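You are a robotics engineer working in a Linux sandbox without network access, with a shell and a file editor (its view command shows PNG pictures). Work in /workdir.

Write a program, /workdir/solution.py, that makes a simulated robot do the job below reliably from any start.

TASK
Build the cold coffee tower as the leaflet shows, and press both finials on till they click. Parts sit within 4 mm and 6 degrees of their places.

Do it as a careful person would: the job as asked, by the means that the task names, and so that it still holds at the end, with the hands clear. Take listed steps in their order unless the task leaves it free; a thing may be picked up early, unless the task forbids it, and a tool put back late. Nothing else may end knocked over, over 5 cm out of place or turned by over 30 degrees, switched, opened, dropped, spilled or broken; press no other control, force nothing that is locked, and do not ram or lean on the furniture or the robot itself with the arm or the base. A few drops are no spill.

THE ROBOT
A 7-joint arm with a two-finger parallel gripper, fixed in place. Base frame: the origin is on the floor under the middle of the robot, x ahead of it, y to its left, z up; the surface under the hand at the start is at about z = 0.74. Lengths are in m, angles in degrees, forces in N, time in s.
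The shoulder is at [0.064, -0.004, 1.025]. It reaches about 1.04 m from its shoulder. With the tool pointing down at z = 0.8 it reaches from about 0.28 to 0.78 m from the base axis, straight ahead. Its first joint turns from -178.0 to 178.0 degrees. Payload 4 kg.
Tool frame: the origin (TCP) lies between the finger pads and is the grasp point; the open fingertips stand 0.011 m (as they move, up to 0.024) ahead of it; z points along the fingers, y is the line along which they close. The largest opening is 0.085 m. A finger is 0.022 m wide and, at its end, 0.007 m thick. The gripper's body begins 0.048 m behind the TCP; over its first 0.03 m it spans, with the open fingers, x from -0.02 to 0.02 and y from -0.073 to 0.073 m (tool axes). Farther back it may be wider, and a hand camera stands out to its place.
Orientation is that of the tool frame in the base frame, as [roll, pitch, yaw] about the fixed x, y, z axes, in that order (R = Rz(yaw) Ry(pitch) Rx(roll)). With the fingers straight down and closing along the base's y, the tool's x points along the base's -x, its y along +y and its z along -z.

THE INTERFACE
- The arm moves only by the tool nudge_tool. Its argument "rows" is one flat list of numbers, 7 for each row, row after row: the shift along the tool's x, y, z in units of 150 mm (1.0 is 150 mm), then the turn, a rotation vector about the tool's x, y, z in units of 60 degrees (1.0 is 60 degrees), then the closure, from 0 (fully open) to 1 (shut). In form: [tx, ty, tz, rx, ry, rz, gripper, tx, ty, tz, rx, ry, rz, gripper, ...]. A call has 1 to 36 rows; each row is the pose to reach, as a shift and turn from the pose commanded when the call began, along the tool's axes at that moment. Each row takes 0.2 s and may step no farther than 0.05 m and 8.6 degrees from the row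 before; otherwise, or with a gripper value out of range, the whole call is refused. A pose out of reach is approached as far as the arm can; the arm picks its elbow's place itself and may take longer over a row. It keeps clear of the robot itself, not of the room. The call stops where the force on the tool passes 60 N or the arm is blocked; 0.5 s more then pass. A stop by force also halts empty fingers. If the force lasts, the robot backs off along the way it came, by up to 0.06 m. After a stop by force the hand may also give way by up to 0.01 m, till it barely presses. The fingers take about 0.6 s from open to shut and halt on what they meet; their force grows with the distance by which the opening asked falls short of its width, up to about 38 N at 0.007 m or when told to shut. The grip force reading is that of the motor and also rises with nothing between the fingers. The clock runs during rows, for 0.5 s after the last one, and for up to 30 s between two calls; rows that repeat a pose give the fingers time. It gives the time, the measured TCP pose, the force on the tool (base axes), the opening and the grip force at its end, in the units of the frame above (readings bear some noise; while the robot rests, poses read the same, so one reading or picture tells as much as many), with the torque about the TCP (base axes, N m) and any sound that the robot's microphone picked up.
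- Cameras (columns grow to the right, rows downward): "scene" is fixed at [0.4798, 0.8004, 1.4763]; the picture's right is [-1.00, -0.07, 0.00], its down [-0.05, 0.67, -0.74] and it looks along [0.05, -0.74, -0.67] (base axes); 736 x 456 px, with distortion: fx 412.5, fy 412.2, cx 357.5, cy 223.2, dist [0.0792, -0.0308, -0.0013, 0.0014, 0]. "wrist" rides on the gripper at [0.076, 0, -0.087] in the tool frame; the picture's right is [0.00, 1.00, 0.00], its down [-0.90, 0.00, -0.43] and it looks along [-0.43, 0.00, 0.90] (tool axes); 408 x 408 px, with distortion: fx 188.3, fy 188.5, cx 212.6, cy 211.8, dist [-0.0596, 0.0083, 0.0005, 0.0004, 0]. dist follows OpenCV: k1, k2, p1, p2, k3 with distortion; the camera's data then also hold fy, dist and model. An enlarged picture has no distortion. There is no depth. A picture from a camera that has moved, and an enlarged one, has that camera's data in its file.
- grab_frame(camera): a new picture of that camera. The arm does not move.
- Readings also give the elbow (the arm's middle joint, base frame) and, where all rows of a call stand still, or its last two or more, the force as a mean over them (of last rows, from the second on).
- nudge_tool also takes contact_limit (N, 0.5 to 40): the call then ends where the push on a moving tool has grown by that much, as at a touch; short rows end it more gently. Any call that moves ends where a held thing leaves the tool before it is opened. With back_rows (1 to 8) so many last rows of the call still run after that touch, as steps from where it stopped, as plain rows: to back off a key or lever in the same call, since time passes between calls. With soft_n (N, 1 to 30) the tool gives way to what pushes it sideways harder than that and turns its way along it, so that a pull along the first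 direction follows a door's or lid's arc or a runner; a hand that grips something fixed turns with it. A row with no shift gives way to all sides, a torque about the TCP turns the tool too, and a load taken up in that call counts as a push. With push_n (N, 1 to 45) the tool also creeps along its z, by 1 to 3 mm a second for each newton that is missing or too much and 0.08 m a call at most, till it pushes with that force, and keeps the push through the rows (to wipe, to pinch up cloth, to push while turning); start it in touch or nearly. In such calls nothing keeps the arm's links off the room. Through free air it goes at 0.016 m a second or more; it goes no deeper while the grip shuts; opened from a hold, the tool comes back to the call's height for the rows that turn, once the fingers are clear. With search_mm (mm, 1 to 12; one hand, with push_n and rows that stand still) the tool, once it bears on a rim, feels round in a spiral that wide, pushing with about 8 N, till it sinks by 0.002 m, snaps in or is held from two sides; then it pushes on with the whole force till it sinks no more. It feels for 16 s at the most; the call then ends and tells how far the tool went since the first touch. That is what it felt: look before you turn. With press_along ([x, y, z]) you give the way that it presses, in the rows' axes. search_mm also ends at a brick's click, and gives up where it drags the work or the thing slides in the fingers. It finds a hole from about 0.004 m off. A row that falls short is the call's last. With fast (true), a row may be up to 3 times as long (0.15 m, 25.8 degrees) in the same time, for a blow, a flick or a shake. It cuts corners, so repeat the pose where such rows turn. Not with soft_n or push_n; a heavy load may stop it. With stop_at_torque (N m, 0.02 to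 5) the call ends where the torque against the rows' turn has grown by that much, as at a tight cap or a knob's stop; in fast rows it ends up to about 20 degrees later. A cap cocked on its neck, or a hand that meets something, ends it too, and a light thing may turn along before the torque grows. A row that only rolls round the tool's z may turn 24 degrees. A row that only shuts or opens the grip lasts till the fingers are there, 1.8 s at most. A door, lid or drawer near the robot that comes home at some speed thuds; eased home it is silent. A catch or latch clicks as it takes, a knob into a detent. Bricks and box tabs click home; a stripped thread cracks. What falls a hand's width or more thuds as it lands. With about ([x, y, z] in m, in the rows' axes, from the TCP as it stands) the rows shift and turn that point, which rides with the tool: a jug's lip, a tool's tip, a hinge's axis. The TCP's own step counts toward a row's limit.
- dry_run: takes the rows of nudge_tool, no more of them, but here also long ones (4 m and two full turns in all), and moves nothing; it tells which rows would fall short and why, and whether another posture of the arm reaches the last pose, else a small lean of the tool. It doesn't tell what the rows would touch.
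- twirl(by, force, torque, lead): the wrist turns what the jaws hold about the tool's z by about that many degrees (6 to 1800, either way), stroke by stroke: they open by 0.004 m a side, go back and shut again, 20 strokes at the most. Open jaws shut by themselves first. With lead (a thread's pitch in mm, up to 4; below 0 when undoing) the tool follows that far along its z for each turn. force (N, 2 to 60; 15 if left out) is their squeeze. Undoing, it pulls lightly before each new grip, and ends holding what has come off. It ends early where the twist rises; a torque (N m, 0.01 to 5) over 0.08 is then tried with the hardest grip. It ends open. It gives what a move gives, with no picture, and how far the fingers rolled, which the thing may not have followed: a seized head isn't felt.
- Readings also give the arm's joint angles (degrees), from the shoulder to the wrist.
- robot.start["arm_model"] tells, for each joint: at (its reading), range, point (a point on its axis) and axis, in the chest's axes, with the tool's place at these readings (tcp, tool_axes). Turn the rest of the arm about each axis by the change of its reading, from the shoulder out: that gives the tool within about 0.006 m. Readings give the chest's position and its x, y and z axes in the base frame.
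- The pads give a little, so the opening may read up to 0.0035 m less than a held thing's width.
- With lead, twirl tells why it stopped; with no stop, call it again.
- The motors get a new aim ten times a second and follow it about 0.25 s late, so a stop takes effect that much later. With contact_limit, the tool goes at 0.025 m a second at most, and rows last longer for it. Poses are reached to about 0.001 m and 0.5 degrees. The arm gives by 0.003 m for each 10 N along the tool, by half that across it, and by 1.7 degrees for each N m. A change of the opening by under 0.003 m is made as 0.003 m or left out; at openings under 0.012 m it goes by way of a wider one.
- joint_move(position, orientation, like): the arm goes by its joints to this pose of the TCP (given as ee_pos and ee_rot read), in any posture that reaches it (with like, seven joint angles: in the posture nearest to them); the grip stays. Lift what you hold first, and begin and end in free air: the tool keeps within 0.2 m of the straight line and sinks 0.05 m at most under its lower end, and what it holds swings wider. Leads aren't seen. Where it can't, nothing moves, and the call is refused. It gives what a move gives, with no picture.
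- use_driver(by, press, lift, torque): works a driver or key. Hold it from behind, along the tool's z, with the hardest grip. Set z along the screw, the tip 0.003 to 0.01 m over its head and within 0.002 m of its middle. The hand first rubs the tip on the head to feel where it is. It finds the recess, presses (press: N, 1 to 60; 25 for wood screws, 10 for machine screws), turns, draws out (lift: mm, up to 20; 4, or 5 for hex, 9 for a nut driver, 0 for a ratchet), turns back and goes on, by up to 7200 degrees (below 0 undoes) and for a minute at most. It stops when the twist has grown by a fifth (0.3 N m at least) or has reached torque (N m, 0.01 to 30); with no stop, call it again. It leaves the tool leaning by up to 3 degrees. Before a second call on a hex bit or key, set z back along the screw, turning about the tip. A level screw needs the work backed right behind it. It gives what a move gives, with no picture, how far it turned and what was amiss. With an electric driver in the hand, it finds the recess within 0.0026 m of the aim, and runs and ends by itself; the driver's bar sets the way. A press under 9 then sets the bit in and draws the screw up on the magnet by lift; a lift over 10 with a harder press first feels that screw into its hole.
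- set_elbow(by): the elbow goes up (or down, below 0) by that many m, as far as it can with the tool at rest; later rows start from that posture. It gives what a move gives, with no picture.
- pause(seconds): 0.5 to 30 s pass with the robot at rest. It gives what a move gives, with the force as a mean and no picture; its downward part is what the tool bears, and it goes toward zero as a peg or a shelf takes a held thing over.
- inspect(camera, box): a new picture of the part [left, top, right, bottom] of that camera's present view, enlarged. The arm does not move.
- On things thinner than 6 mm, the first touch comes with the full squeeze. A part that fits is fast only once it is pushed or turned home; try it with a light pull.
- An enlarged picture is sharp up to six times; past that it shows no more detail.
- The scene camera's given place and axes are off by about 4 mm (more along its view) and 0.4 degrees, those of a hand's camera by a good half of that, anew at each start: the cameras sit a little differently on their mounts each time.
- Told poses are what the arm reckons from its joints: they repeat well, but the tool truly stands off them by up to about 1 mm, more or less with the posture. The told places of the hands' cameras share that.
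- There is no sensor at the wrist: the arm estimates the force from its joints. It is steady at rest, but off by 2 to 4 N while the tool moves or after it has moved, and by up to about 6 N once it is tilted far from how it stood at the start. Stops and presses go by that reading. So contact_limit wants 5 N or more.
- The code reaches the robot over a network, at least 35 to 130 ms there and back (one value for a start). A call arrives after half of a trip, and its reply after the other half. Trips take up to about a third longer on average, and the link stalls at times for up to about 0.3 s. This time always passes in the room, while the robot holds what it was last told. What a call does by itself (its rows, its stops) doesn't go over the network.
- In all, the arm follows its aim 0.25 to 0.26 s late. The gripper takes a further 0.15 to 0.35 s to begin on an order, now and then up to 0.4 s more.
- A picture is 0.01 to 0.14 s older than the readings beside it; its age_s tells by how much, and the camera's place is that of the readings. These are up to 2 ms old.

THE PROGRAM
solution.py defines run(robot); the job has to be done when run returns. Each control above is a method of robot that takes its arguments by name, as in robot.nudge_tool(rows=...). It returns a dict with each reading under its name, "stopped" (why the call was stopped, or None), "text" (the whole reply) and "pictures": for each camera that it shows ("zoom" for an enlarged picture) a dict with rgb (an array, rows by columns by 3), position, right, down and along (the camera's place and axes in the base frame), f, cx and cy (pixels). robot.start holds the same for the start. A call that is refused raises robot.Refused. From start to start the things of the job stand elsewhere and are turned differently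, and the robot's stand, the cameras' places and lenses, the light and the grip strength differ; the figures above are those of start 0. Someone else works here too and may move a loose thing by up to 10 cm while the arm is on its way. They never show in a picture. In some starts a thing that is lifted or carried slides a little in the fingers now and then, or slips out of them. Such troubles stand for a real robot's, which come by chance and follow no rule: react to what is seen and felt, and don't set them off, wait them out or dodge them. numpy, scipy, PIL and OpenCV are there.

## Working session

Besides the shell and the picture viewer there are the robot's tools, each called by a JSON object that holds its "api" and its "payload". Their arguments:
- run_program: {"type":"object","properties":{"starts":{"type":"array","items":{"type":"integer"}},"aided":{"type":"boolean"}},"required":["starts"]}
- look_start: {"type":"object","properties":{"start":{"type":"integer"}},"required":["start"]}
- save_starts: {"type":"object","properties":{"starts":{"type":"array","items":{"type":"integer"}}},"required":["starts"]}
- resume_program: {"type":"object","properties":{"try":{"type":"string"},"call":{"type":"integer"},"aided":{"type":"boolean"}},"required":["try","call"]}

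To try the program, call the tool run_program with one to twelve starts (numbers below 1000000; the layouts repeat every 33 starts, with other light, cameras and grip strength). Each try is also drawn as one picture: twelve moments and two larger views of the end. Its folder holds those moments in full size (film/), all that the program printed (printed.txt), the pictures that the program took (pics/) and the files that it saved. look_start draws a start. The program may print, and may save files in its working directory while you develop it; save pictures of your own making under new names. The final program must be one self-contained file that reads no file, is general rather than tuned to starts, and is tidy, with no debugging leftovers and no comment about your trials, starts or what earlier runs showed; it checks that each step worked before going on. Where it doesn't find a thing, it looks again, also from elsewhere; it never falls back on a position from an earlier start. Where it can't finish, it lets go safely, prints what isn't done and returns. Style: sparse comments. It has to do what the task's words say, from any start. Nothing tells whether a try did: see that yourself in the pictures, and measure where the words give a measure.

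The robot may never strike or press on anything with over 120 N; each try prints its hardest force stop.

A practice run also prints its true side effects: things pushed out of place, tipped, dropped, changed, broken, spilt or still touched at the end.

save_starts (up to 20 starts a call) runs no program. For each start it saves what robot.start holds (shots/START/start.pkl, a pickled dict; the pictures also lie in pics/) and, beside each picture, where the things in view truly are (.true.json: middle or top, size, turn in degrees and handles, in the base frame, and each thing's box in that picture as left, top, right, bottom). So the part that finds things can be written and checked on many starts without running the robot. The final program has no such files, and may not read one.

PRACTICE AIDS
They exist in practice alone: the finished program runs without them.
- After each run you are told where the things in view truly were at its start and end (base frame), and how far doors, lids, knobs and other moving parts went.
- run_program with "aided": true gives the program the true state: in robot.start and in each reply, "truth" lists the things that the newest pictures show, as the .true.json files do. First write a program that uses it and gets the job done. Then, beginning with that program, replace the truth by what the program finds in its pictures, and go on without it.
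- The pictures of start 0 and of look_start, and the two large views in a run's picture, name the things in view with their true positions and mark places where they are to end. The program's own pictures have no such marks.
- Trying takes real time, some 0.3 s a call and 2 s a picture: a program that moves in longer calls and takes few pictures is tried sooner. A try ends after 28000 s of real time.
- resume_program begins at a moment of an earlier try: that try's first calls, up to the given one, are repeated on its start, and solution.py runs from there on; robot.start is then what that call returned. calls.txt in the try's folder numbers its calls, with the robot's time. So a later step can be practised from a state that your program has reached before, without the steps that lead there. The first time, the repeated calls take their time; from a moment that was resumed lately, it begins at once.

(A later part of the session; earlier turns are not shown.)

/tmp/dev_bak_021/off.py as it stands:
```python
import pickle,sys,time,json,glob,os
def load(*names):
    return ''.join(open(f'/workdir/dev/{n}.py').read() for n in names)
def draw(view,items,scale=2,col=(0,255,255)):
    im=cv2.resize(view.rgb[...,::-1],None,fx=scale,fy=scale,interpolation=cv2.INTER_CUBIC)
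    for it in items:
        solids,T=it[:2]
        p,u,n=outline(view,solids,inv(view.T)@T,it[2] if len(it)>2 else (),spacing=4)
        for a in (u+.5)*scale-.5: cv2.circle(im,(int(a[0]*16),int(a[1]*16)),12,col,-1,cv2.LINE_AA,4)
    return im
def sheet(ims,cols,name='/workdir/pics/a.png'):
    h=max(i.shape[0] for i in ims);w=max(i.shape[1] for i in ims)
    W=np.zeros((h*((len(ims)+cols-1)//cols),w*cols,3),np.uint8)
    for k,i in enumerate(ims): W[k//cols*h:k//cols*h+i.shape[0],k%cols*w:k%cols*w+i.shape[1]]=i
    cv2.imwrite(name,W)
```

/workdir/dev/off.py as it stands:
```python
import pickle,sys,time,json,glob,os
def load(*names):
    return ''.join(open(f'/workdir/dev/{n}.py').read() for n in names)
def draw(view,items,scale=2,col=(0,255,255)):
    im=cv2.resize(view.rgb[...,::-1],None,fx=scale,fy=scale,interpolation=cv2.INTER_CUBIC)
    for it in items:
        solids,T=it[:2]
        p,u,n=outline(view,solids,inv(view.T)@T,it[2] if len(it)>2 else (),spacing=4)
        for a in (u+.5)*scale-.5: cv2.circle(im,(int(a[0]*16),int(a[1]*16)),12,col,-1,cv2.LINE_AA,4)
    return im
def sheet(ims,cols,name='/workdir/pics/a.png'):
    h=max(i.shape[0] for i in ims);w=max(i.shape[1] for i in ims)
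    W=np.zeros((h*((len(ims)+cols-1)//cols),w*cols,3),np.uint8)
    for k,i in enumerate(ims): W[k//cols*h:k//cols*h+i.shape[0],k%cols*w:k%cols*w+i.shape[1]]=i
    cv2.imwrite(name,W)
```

```bash
cd /workdir; cat dev/m2_parts.py dev/m7_move.py dev/m9_dev.py
```

```text
# ---------------------------------------------------------------- the kit (mm; z = 0 at each part's foot)

GREEN, WOOD, BRASS, PINE, WHITE, BLACK, AQUA, BLUE, AMBER, GROUNDS, STEEL, PAPER = range(12)
PIN_X = 70
UPTURNED = 'upturned '


def post(body):
    return [Lathe([(0, 21, BLACK), (5.5, 21), (5.5, 1.5, BRASS), (7, 0), (11, 0), (11, 20, WOOD), (10.8, body),
                   (5, body, BRASS), (5, body + 28), (3.2, body + 30), (0, body + 30)])]


SOLIDS = {
    'base': [Board((199, 129, 19.6), WOOD), Lathe([(34, 22, BRASS), (34, 23.5), (29.8, 23.5), (29.8, 22)])]
            + [Lathe([(5, 22, BRASS), (5, 38), (3.2, 40), (0, 40)], (x, 0)) for x in (-PIN_X, PIN_X)],
    'shelf': [Board((176, 56, 12), WOOD, [(-PIN_X, 5.6), (0, 16.8), (PIN_X, 5.6)])],
    'short post': post(50),
    'medium post': post(90),
    'long post': post(115),
    'carafe': [Lathe([(0, 0, AQUA), (26, 0), (27.7, 4), (27.7, 50), (20, 61)], clear=True),
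               Lathe([(17, 61, BLACK), (20, 61), (20, 72), (17, 72), (17, 61)])],
    'funnel': [Lathe([(0, 0, WHITE), (2.8, 0), (15.7, 17), (15.7, 26), (22, 26), (25.6, 34), (25.6, 52),
                      (22, 52), (22, 34), (0, 34)])],
    'beaker': [Lathe([(0, 0, AMBER), (13, 0), (15.8, 3), (15.8, 15), (27, 15), (27, 77), (24, 77), (24, 20),
                      (0, 20)], clear=True)],
    'basket': [Lathe([(0, 0, STEEL), (20, 0), (23.1, 6), (23.1, 45), (27.1, 45), (27.1, 57), (24, 57, GROUNDS),
                      (23.6, 49), (0, 49)])],
    'disc': [Lathe([(0, 0, BLACK), (21, 0), (23.2, 3), (23.2, 6), (27.4, 6), (27.4, 15), (0, 15)])],
    'finial': [Lathe([(0, 19, BLACK), (5.5, 19), (5.5, 1.5, BRASS), (7, 0), (11, 0), (11, 19.7), (10.7, 20.1),
                      (9.8, 24.3), (9.1, 25.6), (3.8, 31), (0, 31)])],
    'valve': [Lathe([(0, 0, BRASS), (2.3, 0), (7, 7.5), (7, 14), (13, 14), (15.6, 17), (15.6, 26), (22.6, 26),
                     (22.6, 48), (18, 48), (16.5, 46.5), (16.5, 33), (0, 33)])],
    'flask': [Lathe([(0, 0, BLUE), (13, 0), (15.8, 3), (15.8, 14), (21, 14), (29, 24), (29, 80), (26, 80),
                     (26, 24), (0, 24)], clear=True)],
    'lid': [Lathe([(0, 0, WOOD), (23, 0), (25.2, 3), (25.2, 7), (29, 7), (29, 12), (26.6, 14), (9, 14, BRASS),
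                   (9, 26), (6, 29), (0, 29)])],
    'rack': [Board((310, 80, 30), PINE, [(x, 17.2) for x in (-117, -39, 39, 117)])],
    'peg board': [Board((299, 59.6, 11.5), PINE)]
                 + [Lathe([(4.8, 12, PINE), (4.8, 25), (3, 27), (0, 27)], (x, 0)) for x in range(-125, 126, 50)],
    'leaflet': [Board((420, 297, 3), PAPER, at=(0, 148.5, -3))],
}
SOLIDS.update({UPTURNED + kind: SOLIDS[kind] for kind in ('disc', 'lid')})
BOARDS = ('leaflet', 'rack', 'peg board', 'base', 'shelf')
SKIN = {kind: [np.concatenate(a) for a in zip(*[s.skin((8 if kind in BOARDS else 4) * MM) for s in solids])]
        for kind, solids in SOLIDS.items()}
BOUNDS = {kind: np.array([skin[0].min(0), skin[0].max(0)]) for kind, skin in SKIN.items()}
COUNT = {kind: 3 if kind == 'shelf' else 2 if kind == 'finial' or 'post' in kind else 1
         for kind in SOLIDS if UPTURNED not in kind}


class Thing:
    def __init__(self, kind, T):
        self.kind, self.T, self.solids = kind, T, SOLIDS[kind]
        self.name = kind.removeprefix(UPTURNED)

    @property
    def middle(self):
        return carry(self.T, BOUNDS[self.kind].mean(0))

    @property
    def tilt(self):
        return angle(self.T[:3, 2], EZ)

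    @property
    def points(self):
        return carry(self.T, SKIN[self.kind][0])


def hand_boxes(gap):
    """The hand as boxes (low and high corner, tool frame): first the fingers, then the rest."""
    y = gap / MM / 2
    tip = 24.3 - 13.3 * (y / 42.5) ** 2.7
    finger = [[(-11, y, tip - 38), (11, y + 7.5, tip)], [(-11, y + 7, tip - 45), (11, y + 14, tip - 7)],
              [(-19, y + 4, -80), (19, y + 33, tip - 40)], [(-19, y / 2 + 8, -80), (19, y + 8, tip / 2 - 56)]]
    mirrored = [[(a[0], -b[1], a[2]), (b[0], -a[1], b[2])] for a, b in finger]
    body = [[(-20, -60, -100), (20, 60, -68)], [(-40, -40, -200), (40, 40, -93)], [(-30, -38, -95), (30, 38, -72)],
            [(-58, -17, -122), (-35, 17, -82)], [(35, -14, -130), (97, 14, -80)], [(35, -46, -175), (80, 46, -128)]]
    return np.array(finger + mirrored + body) * MM
# ---------------------------------------------------------------- moving

class Trouble(Exception):
    """Something didn't go as planned."""


class Refusal(Trouble):
    """The robot would not make a move."""


class Stuck(Exception):
    """The job can't be finished."""


class Arm:
    """`pose` is the tool's pose as measured; `aim` is the one commanded, from which rows are reckoned."""

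    def __init__(self, robot):
        self.robot, self.kinematics = robot, Kinematics(robot.start)
        self.lens = robot.start['pictures']['wrist']
        self.opening, self.clicked = OPEN, False
        self.note(robot.start)

    def note(self, reading):
        self.pose = self.aim = reading_pose(reading)
        self.joints = np.radians(reading['joint angles'])
        self.gap, self.stopped = reading['finger_gap'], reading['stopped']
        self.clicked |= any(sound in reading['text'].partition('heard:')[2] for sound in ('snap', 'click'))
        self.force = np.array(reading['ft_force']); D.reading(reading)  #D

    @property
    def q(self):
        """The joint angles at which the model's tool stands where the true one does."""
        q, ok = self.kinematics.solve(self.pose[None], self.joints)
        return q[0] if ok[0] else self.joints

    def is_off(self, P, distance, degrees):
        return np.greater(apart(self.pose, P), (distance, degrees)).any()

    def call(self, control, goal, **arguments):
        try:
            self.note(control(**arguments))
        except self.robot.Refused as refusal:
            raise Refusal(f'a move was refused: {refusal}') from None
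        if not self.stopped and 'contact_limit' in arguments:
            self.aim = goal
        elif not self.stopped and not self.is_off(goal, 1.3 * MM, 0.7):
            self.aim = goal @ twist(0.4 * untwist(inv(goal) @ self.pose))
        D.sent(self, goal, arguments)  #D

    def send(self, poses, **options):
        rows = []
        for P in poses:
            x = untwist(inv(self.aim) @ P)
            rows += [*x[:3] / 0.15, *np.degrees(x[3:]) / 60, 1 - min(self.opening / OPEN, 1)]
        self.call(self.robot.nudge_tool, poses[-1], rows=[float(v) for v in rows], **options)

    def check_arrival(self, P):
        if self.stopped or self.is_off(P, 4.5 * MM, 1.3):
            raise Trouble(self.stopped or 'the arm fell short')

    def follow(self, rows):
        for i in range(0, len(rows), 36):
            self.send(rows[i:i + 36])
            self.check_arrival(rows[i:i + 36][-1])

    def move(self, *poses, step=0.045):
        """Goes straight from pose to pose."""
        self.follow([P for leg in zip((self.aim, *poses), poses) for P in spaced(leg, step)])

    def swing(self, q, T=None):
        """Moves the joints evenly to the posture q, with the tool ending at T. Rows let the elbow wander,
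        so they serve only for short stretches on which the move by joints is refused."""
        start = self.q
        path = self.kinematics.forward(np.linspace(start, q, 9))[0]
        places, T = path[:, :3, 3], path[-1] if T is None else T
        stray = np.linalg.norm(places - np.linspace(places[0], places[-1], 9), axis=1).max()
        if stray < 0.15 and places[:, 2].min() > places[[0, -1], 2].min() - 0.035:
            try:
                self.call(self.robot.joint_move, T, position=T[:3, 3].tolist(), orientation=roll_pitch_yaw(T),
                          like=np.degrees(q).tolist())
                return self.check_arrival(T)
            except Refusal:
                D.log('REFUSED', np.degrees(start).round(), np.degrees(q).round(), T[:3, 3].round(3))  #D
                if np.abs(q - start).max() < 0.5:
                    return self.follow(spaced([self.aim, *path[1:-1], T], 0.035, 5))
        self.swing((start + q) / 2)
        self.swing(q, T)

    def feel(self, P, limit=8, step=3 * MM):
        """Goes slowly to P, or until something is touched."""
        self.send(spaced([self.aim, P], max(step, apart(self.aim, P)[0] / 30))[:36], contact_limit=limit)

    def grip(self, opening):
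        self.opening = opening
        self.send([self.aim])

    def picture(self, box):
        reading = self.robot.inspect(camera='wrist', box=[int(v) for v in box])
        D.truth(reading)  #D
        return reading['pictures']['zoom']

    def box_for(self, points, margin):
        """The part of the hand camera's view that takes in the points, with a margin (m) round them."""
        p = carry(inv(self.pose @ MOUNT), points)
        x = (p[:, :2] / np.maximum(p[:, 2:], 0.02)).clip(-1.3, 1.3)
        u = x * (1 + self.lens['dist'][0] * (x ** 2).sum(1, keepdims=True)) * self.lens['f'] + [self.lens['cx'], self.lens['cy']]
        size = self.lens['rgb'].shape[0]
        low, high = u.min(0).clip(0, size), u.max(0).clip(0, size)
        half = int(np.clip((high - low).max() / 2 + margin * self.lens['f'] / max(p[:, 2].mean(), 0.05), 36, size / 2))
        middle = ((low + high) / 2).clip(half, size - half).astype(int)
        return [*(middle - half), *(middle + half)]


import pickle, time, traceback, base64, zlib
NAME={'tower base':'base','tower shelf':'shelf','small carafe':'carafe','china funnel':'funnel','amber beaker':'beaker','grounds basket':'basket','spreader disc':'disc','drip valve':'valve','water flask':'flask','flask lid':'lid'}
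class D:
    f=None;t=0;calls=0;views=[];things=[];stats=[];states={};last=None;t0=time.time();known=set()
    def log(*a,quiet=False):
        s=f'{D.t:.0f} '+' '.join(str(x) for x in a).replace('np.float64','').replace('np.float32','').replace('  ',' ').replace('  ',' ')
        if D.f is None: D.f=open('log.txt','w');D.g=open('calls_log.txt','w')
        if not quiet: D.f.write(s+'\n');D.f.flush()
        D.g.write(s+'\n');D.g.flush()
    def reading(r):
        D.t=r['time'];D.last=r
        extra=[l for l in r['text'].split('\n') if l.split(':')[0] not in('time','ee_pos','ee_rot','ft_force','wrist_torque','finger_gap','grasp_force','joint angles','elbow','chest position','chest axes')]
        extra=[l for l in extra if not l.startswith(('joints allow','mean force'))]
        if extra:
            s=' | '.join(extra)[:300]
            D.log('   text:',s,quiet=not any(w in s for w in('sound','heard','click','thud','left','reach','block','short','crack','lean')) or s.endswith('row 1'))
    def sent(a,goal,o):
        D.calls+=1
        if 'like' in o and np.abs(np.degrees(a.joints)-o['like']).max()>6 and not a.stopped: D.log('POSTURE',np.round(o['like']),np.degrees(a.joints).round())
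        D.log(f'    call {len(o.get("rows",()))//7} rows',o.get('contact_limit',''),'err',D.tw(inv(goal)@a.pose),'F',a.force,'gap',a.gap,'q',np.degrees(a.joints).round(),a.pose[:3,3].round(3),quiet=True)
    def truth(r):
        t=r.get('truth');D.things=(t.get('things') if isinstance(t,dict) else t) or []
    def view(v,job):
        D.views.append(dict(t=D.t,pic=dict(rgb=v.rgb,f=v.f,cx=v.c[0]+.5,cy=v.c[1]+.5,position=v.told[:3,3],right=v.told[:3,0],down=v.told[:3,1],along=v.told[:3,2]),error=job.error,gap=v.gap,tint=v.tint,
            held=v.held and (v.held.kind,v.held.T.copy()),tower=[(tuple(s),t.T.copy()) for s,t in job.tower.items()],loose=[(t.kind,t.T.copy()) for t in job.loose],truth=D.things))
        D.log('   view',len(D.views)-1,quiet=True)
    def stat(thing,gain,miss,count):
        if count>40: D.stats.append((len(D.views)-1,thing.kind,gain/count,miss,count))
    def tw(x):
        x=untwist(x) if np.ndim(x)==2 else x
        return '('+' '.join(f'{v:.1f}' for v in np.r_[x[:3]*1e3,np.degrees(x[3:])])+')'
    def off(thing):
        c=[t for t in D.things if NAME.get(t['name'],t['name'])==thing.kind]
        if not c: return f'v{len(D.views)-1}'
        mid=lambda t:np.array(t['centre'])-carry(thing.T,EZ*t['size'][2]/2)
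        t=min(c,key=lambda t:np.linalg.norm(mid(t)))
        return f"v{len(D.views)-1} true{D.tw(mid(t))} tilt {t['tilt']}/{thing.tilt:.0f}"
    def step(job,step):
        if STEPS.index(step) in D.states: return
        D.log('STEP',STEPS.index(step),step.kind,f'real {time.time()-D.t0:.0f} cpu {time.process_time():.0f}')
        D.states[STEPS.index(step)]=dict(t=D.t,kin=dict(job.arm.kinematics.__dict__),lens={**job.arm.lens,'rgb':np.zeros((408,1),np.uint8)},opening=job.arm.opening,error=job.error,tint=job.tint,table=job.table,
            tower=[(tuple(s),t.T.copy()) for s,t in job.tower.items()],loose=[(t.kind,t.T.copy()) for t in job.loose],ghosts=[(t.kind,t.T.copy()) for t in job.ghosts],fast=[tuple(s) for s in job.fast])
    def restore(s,robot):
        class R: start={**robot.start,'pictures':{'wrist':s['lens']},'arm_model':dict(at=[0]*7,range=[[0,0]]*7,point=np.zeros((7,3)),axis=np.ones((7,3)))}
        job=Job(R);job.arm.robot=robot;job.arm.kinematics.__dict__.update(s['kin']);job.arm.opening=s['opening'];job.error,job.tint,job.table=s['error'],s['tint'],s['table'];job.inside=ndimage.distance_transform_edt(job.table)*CELL
        job.tower={Step(*k):Thing(k[0],T) for k,T in s['tower']};job.loose=[Thing(*t) for t in s['loose']];job.ghosts=[Thing(*t) for t in s['ghosts']];job.fast={Step(*k) for k in s['fast']}
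        job.vetted=list(job.loose);return job
    def dropper(job,robot):
        # practice only: lets go of some parts on the way, to try the recovery
        arm=job.arm;rng=np.random.default_rng(int(robot.start['pictures']['wrist']['rgb'].sum())%10**6);S=dict(at=None,done=Counter());call=arm.call
        def hook(control,goal,**o):
            if job.held is None: S['at']=None;return call(control,goal,**o)
            if S['at'] is None:
                k=len(job.tower);S['at']=D.t+rng.uniform(1.5,8) if S['done'][k]<1 and rng.random()<DROP else np.inf
            left=S['at']-D.t;wide=1-min(1,(arm.gap+.016)/OPEN)
            if 'rows' in o:
                rows=np.reshape(o['rows'],(-1,7))
                if 'contact_limit' in o or left>.2*len(rows): return call(control,goal,**o)
                k=max(0,int(left/.2)-1);rows=np.vstack([rows,rows[-1:],rows[-1:]])[:min(36,k+4)];rows[k:,6]=wide
            else:
                q0,q1=arm.q,np.radians(o['like']);n=max(2,int(np.degrees(abs(q1-q0).max())/4))
                if left>.2*n+.3: return call(control,goal,**o)
                k=max(0,int(left/.2)-2);P=arm.kinematics.forward(q0+(q1-q0)*np.minimum(1,np.arange(1,k+5)[:,None]/n))[0][:36]
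                X=np.array([untwist(inv(arm.aim)@T) for T in P]);rows=np.c_[X[:,:3]/.15,np.degrees(X[:,3:])/60,np.ones(len(X))];rows[k:,6]=wide
            call(robot.nudge_tool,goal,rows=[float(v) for v in rows.ravel()],fast=True)
            arm.aim=arm.pose;arm.stopped='practice drop: left the tool';S['done'][len(job.tower)]+=1;S['at']=None
        arm.call=hook
    def run(robot):
        np.set_printoptions(suppress=True,linewidth=200);job=None
        try:
            if STATE:
                job=D.restore(pickle.loads(zlib.decompress(base64.b64decode(STATE))),robot)
            else: job=Job(robot)
            if DROP: D.dropper(job,robot)
            try: job.build()
            except (Stuck,Trouble) as e: D.log('STUCK',e);print('STUCK',e)
            job.stand_clear()
            D.log('END',len(job.tower),len(job.fast),f'real {time.time()-D.t0:.0f} cpu {time.process_time():.0f}')
        except Exception:
            D.log(traceback.format_exc());print(traceback.format_exc()[-600:])
        pickle.dump(dict(views=D.views,stats=D.stats,states=D.states,table=job.table),open('log.pkl','wb'))
STATE=None
DROP=0
```

```bash
cd /workdir; cat dev/all.sh dev/t_find.py dev/refind.py dev/ed.py; cat dev/build.py; cat dev/st.py
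```

```text
export OMP_NUM_THREADS=1 OPENBLAS_NUM_THREADS=1; (python $1 $(seq 0 2 32) > /tmp/a.txt 2>&1 & python $1 $(seq 1 2 31) > /tmp/b.txt 2>&1; wait); sort -n /tmp/a.txt /tmp/b.txt | tr -d "'" | sed 's/missing \[\] //; s/bad \[\] //; s/odd \[\]//'
exec(open('dev/off.py').read()); exec(load('m0_head','m1_solids','m2_parts','m4_colour','m3_fit','m5_arm','data','m4_find','m6_plan'))
NAME={'tower base':'base','tower shelf':'shelf','small carafe':'carafe','china funnel':'funnel','amber beaker':'beaker','grounds basket':'basket','spreader disc':'disc','drip valve':'valve','water flask':'flask','flask lid':'lid'}
def one(n):
    st,log=survey(n);tt=table_tint(st['pictures']['wrist']['rgb']);V=[View(p,tint=tt) for t,T,r,p in log if t=='survey']
    t0=time.time();table=table_top(V)
    wanted=[k for k in COUNT for _ in range(COUNT[k])]
    F=find(V,table,[],[k for k in wanted if k in BOARDS])
    E=calibrate(V,[f for f in F if f.kind!='leaflet'],[View(p) for t,T,r,p in log if t=='fingers'])
    rest=list(wanted)
    for t in F: rest.remove(t.kind)
    F+=find(V,table,F,rest)
    for t in F: wanted.remove(t.kind)
    bad=[];worst=0
    for t in truth(n)['things']:
        k=NAME.get(t['name'],t['name']);c=[f for f in F if f.kind==k]
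        if not c: continue
        mid=lambda f: carry(f.T,EZ*t['size'][2]/2)
        f=min(c,key=lambda f:np.linalg.norm(mid(f)-t['centre']));e=np.linalg.norm(mid(f)-t['centre'])
        if k=='peg board': continue
        if e>.008 or abs(f.tilt-t['tilt'])>12: bad.append((k,round(e*1e3),round(f.tilt),t['tilt'],getattr(f,"stats",[])))
        else: worst=max(worst,e)
    pickle.dump(E,open(f'/tmp/E{n}.pkl','wb'));pickle.dump([(f.kind,f.T,getattr(f,"stats",[])) for f in F],open(f'/tmp/found{n}.pkl','wb'))
    return f'{n} {time.time()-t0:.0f}s worst {worst*1e3:.1f} missing {wanted} bad {bad} odd {[(f.kind,round(f.tilt)) for f in F if (f.tilt>5 and f.kind not in("leaflet","finial")) or (f.kind=="finial" and abs(f.tilt-90)>8)]}'.replace('np.float64','').replace('np.float32',''),V,F
if __name__=='__main__':
    ns=[int(a) for a in sys.argv[1:]]
    for n in ns:
        s,V,F=one(n);print(s,flush=True)
    if len(ns)==1:
        print(' '.join(f'{f.kind}{getattr(f,chr(115)+"tats",[])}' for f in F).replace('np.float64','').replace('np.float32',''))
        sheet([draw(v,[(f.solids,f.T) for f in F],1) for v in V],4)
exec(open('/workdir/dev/st.py').read())
def refind(run,ids,kind,spot=None):
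    L=getlog(run);vs=[mkview(L['views'][i]) for i in ids];known=[*vs[-1].tower.values(),*vs[-1].loose]
    allowed=None if spot is None else np.linalg.norm(np.indices(CELLS).transpose(1, 2, 0) * CELL + CORNER - spot[:2], axis=2) < .2
    t0=time.time();f=find(vs,L['table'],known,[kind],allowed);D.things=vs[-1].truth
    for t in f: print(run,ids,t.kind,t.middle,round(t.tilt),t.stats,D.off(t),f'{time.time()-t0:.1f}s')
    if not f: print(run,ids,'none')

    return f
if __name__=='__main__' and len(sys.argv)==1:
    refind('025_start100',[31,32],'shelf')
    n=len(getlog('025_start100')['views'])
    for i in (2,4,6): refind('025_start100',[n-i,n-i+1],'shelf')
def sub(f,a,b):
    f=f'/workdir/dev/{f}.py';s=open(f).read();assert s.count(a)==1,(f,a,s.count(a));open(f,'w').write(s.replace(a,b))
def cut(f,a,b,new):
    f=f'/workdir/dev/{f}.py';s=open(f).read();assert s.count(a)==1,(f,a,s.count(a));i=s.index(a);j=s.index(b,i) if b else len(s);open(f,'w').write(s[:i]+new+s[j:])
import sys,re
mods='m0_head m1_solids m2_parts m4_colour m3_fit m5_arm m4_find m6_plan m7_move m8_job'.split()
s='\n\n\n'.join(open(f'/workdir/dev/{m}.py').read().strip('\n') for m in mods)+'\n'
if 'final' in sys.argv: s=re.sub(r'(?m)^((?:    )*) (?=self)',r'\1',''.join(l for l in s.splitlines(True) if not l.rstrip().endswith('#D')))
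else:
    s+='\n\n'+open('/workdir/dev/m9_dev.py').read()
    for a in sys.argv[1:]:
        if a.isupper(): s+=f'{a}=True\n'
        if a.startswith('drop='): s+=f'DROP={a[5:]}\n'
        if a.startswith('stop='): s+=f'STEPS[{a[5:]}:]=[]\n'
open('/workdir/solution.py','w').write(s);compile(s,'solution.py','exec');print(len(s.splitlines()),'lines')
exec(open('/workdir/dev/rv.py').read())
np.set_printoptions(suppress=True,linewidth=200,precision=3)
def getjob(run,step):
    L=getlog(run);s=L['states'][step]
    job=Job.__new__(Job);arm=Arm.__new__(Arm);job.arm=arm;arm.kinematics=Kinematics.__new__(Kinematics);arm.kinematics.__dict__.update(s['kin'])
    arm.joints=np.radians([0,10,0,90,0,80,0.]);arm.pose=arm.aim=arm.kinematics.forward(arm.joints[None])[0][0];arm.gap=arm.opening=OPEN;arm.lens=s['lens']
    job.error,job.tint,job.table=s['error'],s['tint'],s['table'];job.inside=ndimage.distance_transform_edt(job.table)*CELL;job.held=None;job.pull=EZ;job.studied=[];job.vetted=[]
    job.tower={Step(*k):Thing(k[0],T) for k,T in s['tower']};job.loose=[Thing(*t) for t in s['loose']];job.ghosts=[];job.fast={Step(*k) for k in s['fast']}
    return job
```

```bash
cd /workdir; cat dev/m0_head.py dev/m1_solids.py dev/m3_fit.py dev/m4_colour.py dev/m5_arm.py | cut -c1-200
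```

```text
"""Builds the cold coffee tower of the leaflet: finds the parts with the hand camera, plans a grasp
that also suits each part's place, and checks every step by sight and touch."""
from collections import Counter, namedtuple
from functools import cache
from itertools import product

import cv2
import numpy as np
from scipy import ndimage
from scipy.spatial import cKDTree
from scipy.spatial.transform import Rotation, Slerp

MM = 1e-3
TABLE = 0.74
EX, EY, EZ = np.eye(3)


def unit(v):
    v = np.asarray(v, float)
    return v / np.maximum(np.linalg.norm(v, axis=-1, keepdims=True), 1e-12)


def turn(axis, degrees):
    return Rotation.from_rotvec(unit(axis) * np.radians(degrees)).as_matrix()


def frame(R=None, p=(0, 0, 0)):
    T = np.eye(4)
    T[:3, 3] = p
    if R is not None:
        T[:3, :3] = R
    return T


def inv(T):
    return frame(T[:3, :3].T, -T[:3, :3].T @ T[:3, 3])


def carry(T, points):
    return points @ T[:3, :3].T + T[:3, 3]


def shifted(T, by):
    return frame(T[:3, :3], T[:3, 3] + by)


def angle(a, b):
    return np.degrees(np.arccos(np.clip(unit(a) @ unit(b), -1, 1)))


def swing(a, b):
    """The smallest rotation that takes direction a to direction b."""
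    axis = np.cross(a, b)
    if np.linalg.norm(axis) < 1e-9:
        axis = np.cross(a, EX if abs(a[0]) < 0.9 else EY)
    return turn(axis, angle(a, b))


def twist(x):
    return frame(Rotation.from_rotvec(x[3:]).as_matrix(), x[:3])


def untwist(T):
    return np.r_[T[:3, 3], Rotation.from_matrix(T[:3, :3]).as_rotvec()]


def apart(A, B):
    """The distance (m) and the angle (degrees) between two poses."""
    x = untwist(inv(A) @ B)
    return np.linalg.norm(x[:3]), np.degrees(np.linalg.norm(x[3:]))


def ring(n):
    a = np.linspace(0, 2 * np.pi, n, endpoint=False)
    return np.c_[np.cos(a), np.sin(a), np.zeros(n)]


# ---------------------------------------------------------------- solids

class Lathe:
    """A turned solid. The profile (mm) runs from the foot outward and up, as (r, z, colour)."""

    def __init__(self, profile, at=(0, 0), clear=False):
        self.r, self.z = np.array([p[:2] for p in profile], float).T * MM
        self.colour = []
        for p in profile[:-1]:
            self.colour.append(p[2] if len(p) > 2 else self.colour[-1])
        self.at = np.r_[at, 0] * MM
        self.clear = clear
        self.dr, self.dz = np.diff(self.r), np.diff(self.z)
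        self.normal = unit(np.c_[self.dz, -self.dr])

    def edges(self, eye, step):
        eye = eye - self.at
        points, tangents = [], []
        last = len(self.dr) - 1
        for i in np.flatnonzero(self.r > 0):
            a, b = max(i - 1, 0), min(i, last)
            u = ring(max(12, int(2 * np.pi * self.r[i] / step)))
            p = u * self.r[i] + EZ * self.z[i]
            if a != b and self.normal[a] @ self.normal[b] > 0.9 and self.colour[a] == self.colour[b]:
                facing = [((u * n[0] + EZ * n[1]) * (eye - p)).sum(1) > 0 for n in self.normal[[a, b]]]
                u, p = u[facing[0] != facing[1]], p[facing[0] != facing[1]]
            points.append(p)
            tangents.append(np.c_[-u[:, 1], u[:, 0], u[:, 2]])
        for i in np.flatnonzero(self.normal[:, 0] > 0.1):
            nr, nz = self.normal[i]
            c = (self.r[i] - nz * (eye[2] - self.z[i]) / nr) / max(np.hypot(eye[0], eye[1]), 1e-9)
            n = int(np.hypot(self.dr[i], self.dz[i]) / step + 0.5)
            if abs(c) < 1 and n:
                t = (np.arange(n)[:, None] + 0.5) / n
                for a in np.arctan2(eye[1], eye[0]) + np.array([-1, 1]) * np.arccos(c):
                    u = np.array([np.cos(a), np.sin(a), 0])
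                    along = u * self.dr[i] + EZ * self.dz[i]
                    points.append(u * self.r[i] + EZ * self.z[i] + t * along)
                    tangents.append(np.tile(unit(along), (n, 1)))
        return np.vstack(points) + self.at, np.vstack(tangents)

    def trace(self, eye, rays):
        """How far along each ray the solid is first met, and with which colour."""
        o = eye - self.at
        with np.errstate(all='ignore'):
            k = self.dr / self.dz
            r0 = self.r[:-1] + k * (o[2] - self.z[:-1])
            kz = k * rays[:, 2:]
            a = (rays[:, :2] ** 2).sum(1, keepdims=True) - kz ** 2
            b = (rays[:, :2] @ o[:2])[:, None] - r0 * kz
            root = np.sqrt(b ** 2 - a * (o[:2] @ o[:2] - r0 ** 2))
            t = (-b - np.sign(self.dz) * root) / a
            s = (o[2] + t * rays[:, 2:] - self.z[:-1]) / self.dz
            flat = self.dz == 0
            tf = (self.z[:-1][flat] - o[2]) / rays[:, 2:]
            t[:, flat] = tf
            s[:, flat] = (np.hypot(o[0] + tf * rays[:, :1], o[1] + tf * rays[:, 1:2])
                          - self.r[:-1][flat]) / self.dr[flat]
        t[~((s >= 0) & (s <= 1) & (t > 0))] = np.inf
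        return t.min(1), np.array(self.colour)[t.argmin(1)]

    def skin(self, step):
        """Points on the surface, with their normals and colours."""
        points, normals, colours = [], [], []
        for i, (nr, nz) in enumerate(self.normal):
            n = int(np.hypot(self.dr[i], self.dz[i]) / step + 0.7)
            for t in (np.arange(n) + 0.5) / max(n, 1):
                r = self.r[i] + t * self.dr[i]
                u = ring(max(3, int(2 * np.pi * r / step + 0.5)))
                points.append(u * r + EZ * (self.z[i] + t * self.dz[i]) + self.at)
                normals.append(u * nr + EZ * nz)
                colours += [self.colour[i]] * len(u)
        return np.vstack(points), np.vstack(normals), np.array(colours)


class Board:
    """A box (mm) that stands on z = 0, with upright holes (x, radius) along its middle line."""
    clear = False

    def __init__(self, size, colour, holes=(), at=(0, 0, 0)):
        self.half = np.array(size, float) * MM / 2
        self.mid = np.array(at) * MM + EZ * self.half[2]
        self.colour = colour
        self.holes = np.array(holes, float).reshape(-1, 2) * MM

    def hole_at(self, p):
        index = np.full(len(p), -1)
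        for i, (x, r) in enumerate(self.holes):
            index[np.hypot(p[:, 0] - x, p[:, 1]) < r] = i
        return index

    def edges(self, eye, step):
        points, tangents = [], []
        for i, e in enumerate(np.eye(3)):
            n = max(1, int(2 * self.half[i] / step))
            t = (np.arange(n)[:, None] + 0.5) / n * 2 - 1
            for a, b in ((1, 1), (1, -1), (-1, 1), (-1, -1)):
                points.append((t * e + a * np.roll(e, 1) + b * np.roll(e, 2)) * self.half)
                tangents.append(np.tile(e, (n, 1)))
        for x, r in self.holes:
            u = ring(max(12, int(2 * np.pi * r / step)))
            for z in (-self.half[2], self.half[2]):
                points.append(u * r + [x, 0, z])
                tangents.append(np.c_[-u[:, 1], u[:, 0], u[:, 2]])
        return np.vstack(points) + self.mid, np.vstack(tangents)

    def trace(self, eye, rays):
        o = eye - self.mid
        with np.errstate(all='ignore'):
            a, b = (-self.half - o) / rays, (self.half - o) / rays
            t, out = np.minimum(a, b).max(1), np.maximum(a, b).min(1)
            miss = ~((t < out) & (t > 0))
            first, second = self.hole_at(o + t[:, None] * rays), self.hole_at(o + out[:, None] * rays)
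        t = np.where(first >= 0, out, t)
        t[miss | ((first >= 0) & (first == second))] = np.inf
        return t, np.full(len(t), self.colour)

    def skin(self, step):
        points, normals = [], []
        ticks = [((np.arange(n) + 0.5) / n * 2 - 1) for n in np.maximum(1, (2 * self.half / step + 0.5).astype(int))]
        for i, e in enumerate(np.eye(3)):
            for side in (-1, 1):
                grid = np.meshgrid(*[[side] if j == i else ticks[j] for j in range(3)])
                points.append(np.stack(grid, -1).reshape(-1, 3) * self.half)
                normals.append(np.tile(e * side, (len(points[-1]), 1)))
        points, normals = np.vstack(points), np.vstack(normals)
        keep = self.hole_at(points) < 0
        return points[keep] + self.mid, normals[keep], np.full(keep.sum(), self.colour)


# ---------------------------------------------------------------- pictures and edge fitting

def camera_frame(pic):
    axes = np.c_[pic['right'], pic['down'], pic['along']]
    return frame(Rotation.from_matrix(axes).as_matrix(), pic['position'])


class View:
    """An undistorted picture. `told` is the camera's place as read, `T` the place as corrected."""

    def __init__(self, pic, error=np.eye(4), gap=0.085, tint=None, held=None):
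        self.rgb = np.ascontiguousarray(pic['rgb'][..., :3], np.uint8)
        self.f, self.c = pic['f'], np.array([pic['cx'], pic['cy']]) - 0.5
        self.size = np.array(self.rgb.shape[1::-1])
        self.told = camera_frame(pic)
        self.T = self.told @ error
        self.gap, self.held = gap, held
        self.tool = self.told @ inv(MOUNT)
        self.tint = table_tint(self.rgb, tint)
        self.ll = None
        lab = cv2.cvtColor(cv2.GaussianBlur(self.rgb.astype(np.float32) / 255, (0, 0), 0.7), cv2.COLOR_RGB2Lab)
        lab[..., 1:] *= 1.5
        self.gx, self.gy = (cv2.Scharr(lab, -1, *d) / 32 for d in ((1, 0), (0, 1)))

    def likelihoods(self):
        if self.ll is None:
            half = cv2.resize(self.rgb, None, fx=0.5, fy=0.5, interpolation=cv2.INTER_AREA)
            self.ll = likelihoods(half, self.tint)
        return self.ll

    def pixels(self, p):
        """Picture coordinates of points given in the camera's frame."""
        return p[..., :2] / np.maximum(p[..., 2:], 1e-3) * self.f + self.c

    def inside(self, u, margin=2):
        return ((u > margin) & (u < self.size - 1 - margin)).all(-1)

    def crossings(self, u, n, reach):
        """Edges that cross the normals n within reach pixels of u: their offsets and strengths."""
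        k = np.arange(-reach, reach + 1, dtype=float)
        at = (u[:, None] + n[:, None] * k[:, None]).astype(np.float32)
        gx, gy = (cv2.remap(g, at, None, cv2.INTER_LINEAR) for g in (self.gx, self.gy))
        across = ((gx * n[:, :1, None] + gy * n[:, 1:, None]) ** 2).sum(2)
        square = across / ((gx ** 2 + gy ** 2).sum(2) + 1e-6)
        g = np.sqrt(across)
        a, b, c = g[:, :-2], g[:, 1:-1], g[:, 2:]
        peak = (b > a) & (b >= c)
        offset = k[1:-1] + np.where(peak, 0.5 * (a - c) / np.minimum(a - 2 * b + c, -1e-6), 0)
        return offset, peak * b / (b + 4) * np.minimum(b / 1.5, 1) * square[:, 1:-1] ** 6


def hidden(solids, eye, points, slack=0.6 * MM):
    rays = points - eye
    length = np.linalg.norm(rays, axis=1)
    out = np.zeros(len(points), bool)
    for s in solids:
        if not s.clear:
            out |= s.trace(eye, rays / length[:, None])[0] < length - slack
    return out


def outline(view, solids, T, screens=(), spacing=5):
    """The edges of solids at T (camera frame) that the view shows: points, pixels and normals."""
    eye = inv(T)[:3, 3]
    step = max(spacing * np.linalg.norm(eye) / view.f, 1.2 * MM)
    p, t = (np.vstack(a) for a in zip(*[s.edges(eye, step) for s in solids]))
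    u = view.pixels(carry(T, p))
    d = view.pixels(carry(T, p + t * 1e-4)) - u
    keep = view.inside(u) & (np.linalg.norm(d, axis=1) > 0.25e-4 * view.f / np.linalg.norm(eye))
    keep[keep] = ~hidden(solids, eye, p[keep])
    for others, S in screens:
        M = inv(S) @ view.T
        keep[keep] = ~hidden(others, M[:3, 3], carry(M @ T, p[keep]), 1.5 * MM)
    return p[keep], u[keep], unit(d[keep])[:, ::-1] * [1, -1]


def fit_edges(sightings, spread, reach=3 * MM):
    """Finds the parameters x that lay the models' edges on the pictures' edges.

    A sighting is (view, solids, place, screens), where place(x) is the model's pose in the
    camera's frame; spread is the prior's deviation for each parameter. Returns x and, for each
    sighting, how well its edges are borne out (0 to 1) and how many there are."""
    spread = np.asarray(spread, float)
    x = np.zeros(len(spread))
    support = [(0.0, 0)] * len(sightings)
    for blur in [reach * 0.55 ** i for i in range(8) if reach * 0.55 ** i > 0.3 * MM] + [0]:
        terms = []
        for i, (view, solids, place, screens) in enumerate(sightings):
            T = place(x)
            p, u, n = outline(view, solids, T, screens)
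            if len(p) < 8:
                support[i] = (0.0, 0)
                continue
            sigma = max(0.8, blur * view.f / carry(T, p)[:, 2].mean())
            J = np.column_stack([((view.pixels(carry(place(x + 1e-5 * e), p)) - u) * n).sum(1) / 1e-5
                                 for e in np.eye(len(x))])
            terms.append((i, J, sigma, *view.crossings(u, n, int(2.5 * sigma + 3))))
        dx = np.zeros(len(x))
        for _ in range(8):
            H, g = np.diag(spread ** -2), -x / spread ** 2
            for i, J, sigma, offset, strength in terms:
                w = strength * np.exp(-0.5 * ((offset - (J @ dx)[:, None]) / sigma) ** 2)
                support[i] = (float(w.max(1).mean()), len(w))
                total = w.sum(1)
                weight = total / (total + 0.25) / sigma ** 2 * 0.3
                H += J.T * weight @ J
                g += J.T @ (weight * (w * offset).sum(1) / (total + 1e-9))
            dx = np.linalg.solve(H, g)
        x = x + dx
    return x, support


# ---------------------------------------------------------------- colours

TABLE_TINT = np.array([150.0, 175.0, 135.0])
PALETTE = {
    GREEN: '353f25 90ab7c 90ab7c 90ab7c 90ab7c 90ab7c 90ab7c 90ab7c 90ab7c 90ab7c 90ab7c 90ab7c',
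    WOOD: '191206 341c0b 58351f 58361f 58361f 5b3922 62402a 65432d 6a4833 6e4e39 7c5e4a aa9282',
    BRASS: '250d03 311801 5d3204 57390d 4a3f15 644408 53562c 725714 755421 9d8337 b6ae55 ccd88f',
    PINE: '5a4421 86693a b3945b b7995e bea265 cbb577 ccb578 cdb87b d0c084 d1c387 d2c58a d3c68b',
    WHITE: '2e2a1f 504b3c 7b7762 817d67 a7a690 a7a690 a7a690 a7a690 a7a690 e7f3e7 e7f3e7 e7f3e7',
    BLACK: '0b0e08 1b1b18 1e1f1b 1e231b 2f302c 2b3931 333b31 383934 50514c 555752 6d706e 6f7270',
    AQUA: '5d7b71 5d7b71 5d7b71 5d7b71 5d7b71 5d7b71 5d7b71 5d7b71 5d7b71 5d7b71 627e73 c0e1e1',
    BLUE: '1d3a59 1d3a59 203b55 1d3a5a 233e56 313c4d 284456 324b53 234964 344e5b 3e554d 7992aa',
    AMBER: '612505 5c290b 5b2e0e 5d2d0d 642b09 5c3515 703008 4e3c20 573a1b 663518 584d2f 605f3c',
    GROUNDS: '060303 0f0906 1a100b 281c14 281c14 281c14 281c14 281c14 281c14 281c14 281c14 281c14',
    STEEL: '33422a 3e4f34 485b3d 485b3d 485b3d 606651 707766 7d8477 8e958d 929a93 a1aaa7 d8e2eb',
    PAPER: '341f14 705f49 6c604e d3d2c5 d3d2c5 d3d2c5 d3d2c5 d3d2c5 d3d2c5 d3d2c5 d3d2c5 d3d2c5',
}


def table_tint(rgb, last=None):
    """The table's colour in a picture, or else the one last seen. At first the table is the commonest green."""
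    p = rgb[::4, ::4, :3].reshape(-1, 3) + 0.5
    hue = np.log(p[:, ::2] / p[:, 1:2])
    green = (hue.sum(1) < -0.18) & (p[:, 1] > 60)
    if green.any():
        usual = np.median(hue[green], axis=0) if last is None else np.log(last[::2] / last[1])
        green &= (np.abs(hue - usual) < [0.08, 0.14]).all(1)
    if green.mean() < 0.04:
        return TABLE_TINT if last is None else last
    p = p[green]
    return np.median(p[p[:, 1] >= np.median(p[:, 1])], axis=0)


def shade(rgb):
    """Colours as brightness and two hues, in steps that can just be told apart."""
    r, g, b = np.moveaxis(np.log(rgb + 16), -1, 0)
    return np.stack([(r + g + b) / 0.6, (r - g) / 0.055, (r / 2 + g / 2 - b) / 0.085], -1).astype(np.float32)


SAMPLES = [shade(np.frombuffer(bytes.fromhex(PALETTE[c]), np.uint8).reshape(-1, 3).astype(float))
           for c in sorted(PALETTE)]


def likelihoods(rgb, tint):
    """For each pixel, the log of the chance that it shows each material."""
    x = shade(rgb * (TABLE_TINT / tint)).reshape(-1, 3)
    p = np.column_stack([((1 + ((x[:, None] - s) ** 2).sum(2) / 6) ** -4.5).mean(1) for s in SAMPLES]) + 1e-9
    return np.log(p / p.sum(1, keepdims=True) + 0.015).reshape(*rgb.shape[:2], -1).astype(np.float32)
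# ---------------------------------------------------------------- the arm

MOUNT = frame(np.c_[EY, [-0.9026, 0, -0.4305], [-0.4305, 0, 0.9026]], [0.0755, 0, -0.0867])
OPEN = 0.085


def reading_pose(reading):
    return frame(Rotation.from_euler('xyz', reading['ee_rot'], degrees=True).as_matrix(), reading['ee_pos'])


def roll_pitch_yaw(T):
    yaw = np.arctan2(T[1, 0], T[0, 0])
    R = turn(EZ, -np.degrees(yaw)) @ T[:3, :3]
    return np.degrees([np.arctan2(-R[1, 2], R[1, 1]), np.arctan2(-R[2, 0], R[0, 0]), yaw]).tolist()


class Kinematics:
    def __init__(self, start):
        model, chest = start['arm_model'], np.array(start['chest axes'])
        self.q0, self.limits = np.radians(model['at']), np.radians(model['range'])
        self.points = np.array(model['point']) @ chest + start['chest position']
        self.axes = unit(np.array(model['axis']) @ chest)
        self.T0 = reading_pose(start)
        self.K = np.array([np.cross(np.eye(3), a) for a in self.axes])

    def forward(self, q):
        """Tool poses, joint places and joint axes for rows of joint angles."""
        T = np.tile(np.eye(4), (len(q), 1, 1))
        places, axes = np.empty((2, len(q), 7, 3))
        for i, K in enumerate(self.K):
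            R = T[:, :3, :3]
            places[:, i], axes[:, i] = R @ self.points[i] + T[:, :3, 3], R @ self.axes[i]
            d = (q[:, i] - self.q0[i])[:, None, None]
            T[:, :3, :3] = R @ (np.eye(3) + np.sin(d) * K + (1 - np.cos(d)) * (K @ K))
            T[:, :3, 3] = places[:, i] - T[:, :3, :3] @ self.points[i]
        return T @ self.T0, places, axes

    def solve(self, goals, seed=None):
        """Elbow-up joint angles for a stack of tool poses, and whether each is reached."""
        if seed is None:
            q = np.tile(np.radians([0, 30, 0, 80, 0, 60, 0]), (len(goals), 1))
            wrist = goals[:, :3, 3] - 0.3 * goals[:, :3, 2]
            q[:, 0] = np.arctan2(wrist[:, 1], wrist[:, 0] - self.points[0, 0])
            D = np.swapaxes(self.forward(q)[0], 1, 2) @ goals
            q[:, 6] = -np.arctan2(D[:, 1, 0] - D[:, 0, 1], D[:, 0, 0] + D[:, 1, 1])
        else:
            q = np.broadcast_to(seed, (len(goals), 7)).copy()
        low, high = (self.limits + np.radians([4, -4])).T
        low[[3, 5]] = np.radians([12, 10])
        for i in range(24 if seed is None else 14):
            T, places, axes = self.forward(q)
            spin = Rotation.from_matrix(goals[:, :3, :3] @ np.swapaxes(T[:, :3, :3], 1, 2)).as_rotvec()
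            error = np.hstack([goals[:, :3, 3] - T[:, :3, 3], 0.3 * spin])
            if seed is not None and np.abs(error).max() < 0.1 * MM:
                break
            J = np.concatenate([np.cross(axes, T[:, None, :3, 3] - places), 0.3 * axes], 2)
            Jt = np.swapaxes(J, 1, 2)
            pull = -0.3 * (seed is None and i < 16) * q * [0, 0, 1, 0, 0.1, 0, 0]
            rest = error[..., None] - Jt @ pull[..., None]
            dq = pull + (J @ np.linalg.solve(Jt @ J + 3e-4 * np.eye(6), rest))[..., 0]
            q = q + dq / np.maximum(1, np.abs(dq).max(1, keepdims=True) / 0.4)
            if seed is None and i < 16:
                q[:, 6] = (q[:, 6] + np.pi) % (2 * np.pi) - np.pi
            q = np.clip(q, low, high)
        return q, np.linalg.norm(error, axis=1) < 1.5 * MM


def spaced(poses, step=0.045, turn_step=7.0):
    """Rows along a chain of poses, without its first, that speed up and slow down gently."""
    places, turns = np.array(poses)[:, :3, 3], Rotation.from_matrix(np.array(poses)[:, :3, :3])
    effort = np.maximum(np.linalg.norm(np.diff(places, axis=0), axis=1) / step,
                        np.degrees((turns[:-1].inv() * turns[1:]).magnitude()) / turn_step)
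    s = np.r_[0, np.cumsum(effort + 1e-6)]
    paces = np.array([0.3])
    while paces.sum() < s[-1]:
        i = np.arange(1, len(paces) + 2)
        paces = np.minimum(1, 0.3 * np.minimum(i, i[::-1]))
    t = np.minimum(np.cumsum(paces) / paces.sum(), 1) * s[-1]
    return [frame(R, p) for R, p in zip(Slerp(s, turns)(t).as_matrix(), np.transpose([np.interp(t, s, c) for c in places.T]))]


def gaze(eye, direction, heading):
    """The tool pose at which the camera looks from eye along direction, past the fingers."""
    z = unit(direction)
    x = unit(np.cross(z, heading))
    return frame(np.c_[x, np.cross(z, x), z] @ turn(EX, -16.5), eye) @ inv(MOUNT)
```

```bash
cd /workdir; time bash dev/all.sh dev/t_find.py | cut -c1-220
```

```text
0 21s worst 1.9 
1 23s worst 2.9 
2 22s worst 1.7 odd [(flask, 58)]
3 24s worst 2.7 
4 21s worst 2.0 
5 18s worst 1.9 odd [(short post, 90)]
6 24s worst 1.7 
7 23s worst 2.3 
8 27s worst 1.8 odd [(beaker, 90), (short post, 90), (short post, 90)]
9 23s worst 1.7 odd [(flask, 60)]
10 27s worst 1.8 
11 21s worst 1.7 
12 22s worst 1.8 odd [(flask, 59), (short post, 90), (funnel, 57)]
13 26s worst 2.2 odd [(flask, 92), (funnel, 57)]
14 27s worst 1.5 
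15 22s worst 2.2 odd [(short post, 73), (finial, 82), (finial, 33)]
16 22s worst 2.0 odd [(flask, 58), (finial, 41)]
17 27s worst 1.1 odd [(valve, 53), (finial, 37)]
18 28s worst 2.0 odd [(funnel, 53)]
19 27s worst 2.5 odd [(beaker, 90)]
20 24s worst 2.1 odd [(finial, 24)]
21 25s worst 2.2 
22 19s worst 2.0 odd [(valve, 54)]
23 19s worst 1.6 
24 25s worst 3.1 odd [(flask, 58)]
25 22s worst 1.9 
26 21s worst 1.4 
27 28s worst 1.6 odd [(beaker, 90)]
28 24s worst 2.1 odd [(flask, 90)]
29 26s worst 2.0 
30 31s worst 1.9 odd [(flask, 91), (beaker, 89), (finial, 24)]
31 21s worst 1.9 odd [(flask, 58)]
32 29s worst 2.2 odd [(beaker, 91), (flask, 76)]
real	6m56.948s
user	12m57.405s
sys	0m7.154s
```

```bash
cd /workdir; cat dev/rv.py | head -40; grep -A8 " seek" runs/025_start101/calls_log.txt | grep -v "call " | head -40; ls runs | tail -40 | tr '\n' ' '
```

```text
exec(open('/workdir/dev/off.py').read()); exec(load('m0_head','m1_solids','m2_parts','m4_colour','m3_fit','m5_arm','data','m4_find','m6_plan','m7_move','m8_job','m9_dev').replace('D.reading(reading)','pass'))
def rundir(a): return glob.glob(f'/workdir/runs/{a}')[0] if '_' in a else sorted(glob.glob(f'/workdir/runs/*_start{a}'))[-1]
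def getlog(a): return pickle.load(open(rundir(a)+'/log.pkl','rb'))
def mkview(d):
    held=d['held'] and Thing(*d['held'])
    v=View(d['pic'],d['error'],d['gap'],d['tint'],held);v.tower={tuple(s):Thing(s[0],T) for s,T in d['tower']};v.loose=[Thing(*t) for t in d['loose']];v.truth=d['truth'];return v
def show(v,scale=1,plain=False):
    things=[*v.tower.values(),*v.loose]
    items=[(t.solids,t.T,screens_for(t,v,things)) for t in things if shows(v,t)]
    if v.held: items.append((v.held.solids,v.tool@v.held.T,hand_screens(v)[:1]))
    return draw(v,[] if plain else items,scale)
if __name__=='__main__' and sys.argv[0].endswith('rv.py'):
    L=getlog(sys.argv[1]);ims=[];sc=float(os.environ.get('S',1))
    for a in sys.argv[2:]:
        im=show(mkview(L['views'][int(a.rstrip('p'))]),sc,a.endswith('p'));cv2.putText(im,a,(3,16),0,.6,(0,0,255),2);ims.append(im)
    sheet(ims,min(len(ims),int(os.environ.get('C',4))))
41  seek ['flask'] [ 0.66 -0.219 0.773] 0.07725454951624611
72  view 13
75  view 14
75  found flask [ 0.66 -0.219 0.771] 58 0.24 3.41 0.19 15741
75  take carafe c0.8 lean -12 [ 2. -0. 37.] q [ -3. 33. 0. 129. 1. 30. 2.]
--
389  seek ['disc'] [ 0.301 -0.507 0.748] 0.05943053529512701
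392  view 55
395  view 56
395  found disc [ 0.302 -0.508 0.748] 0
395  take disc c3.7 lean -0 [ 0. 0. 28.] q [-65. 51. 0. 81. -0. 48. -25.]
--
516  seek ['finial'] [0.558 0.433 0.751] 0.04188991520156012
522  view 73
524  view 74
524  found finial [0.558 0.434 0.75 ] 89 0.4 4.03 0.05 6811
524  seek ['finial'] [0.359 0.398 0.751] 0.04188991520156012
528  view 75
530  view 76
530  found finial [0.359 0.398 0.75 ] 88 0.34 3.89 0.67 6698
530  take finial c3.7 lean 45 [-0. 15. 29.] q [ 28. 62. -4. 76. -33. 71. -39.]
021_start35 021_start41 021_start42 021_start45 021_start48 021_start50 021_start55 021_start60 021_start63 021_start65 021_start71 022_start41 023_start41 024_start0 024_start14 024_start3 025_start100 025_start101 025_start102 025_start103 025_start104 025_start105 025_start106 025_start107 025_start108 025_start109 025_start110 025_start111 026_start112 026_start113 026_start114 026_start115 026_start116 026_start117 026_start118 026_start119 026_start120 026_start121 026_start122 026_start123 
```

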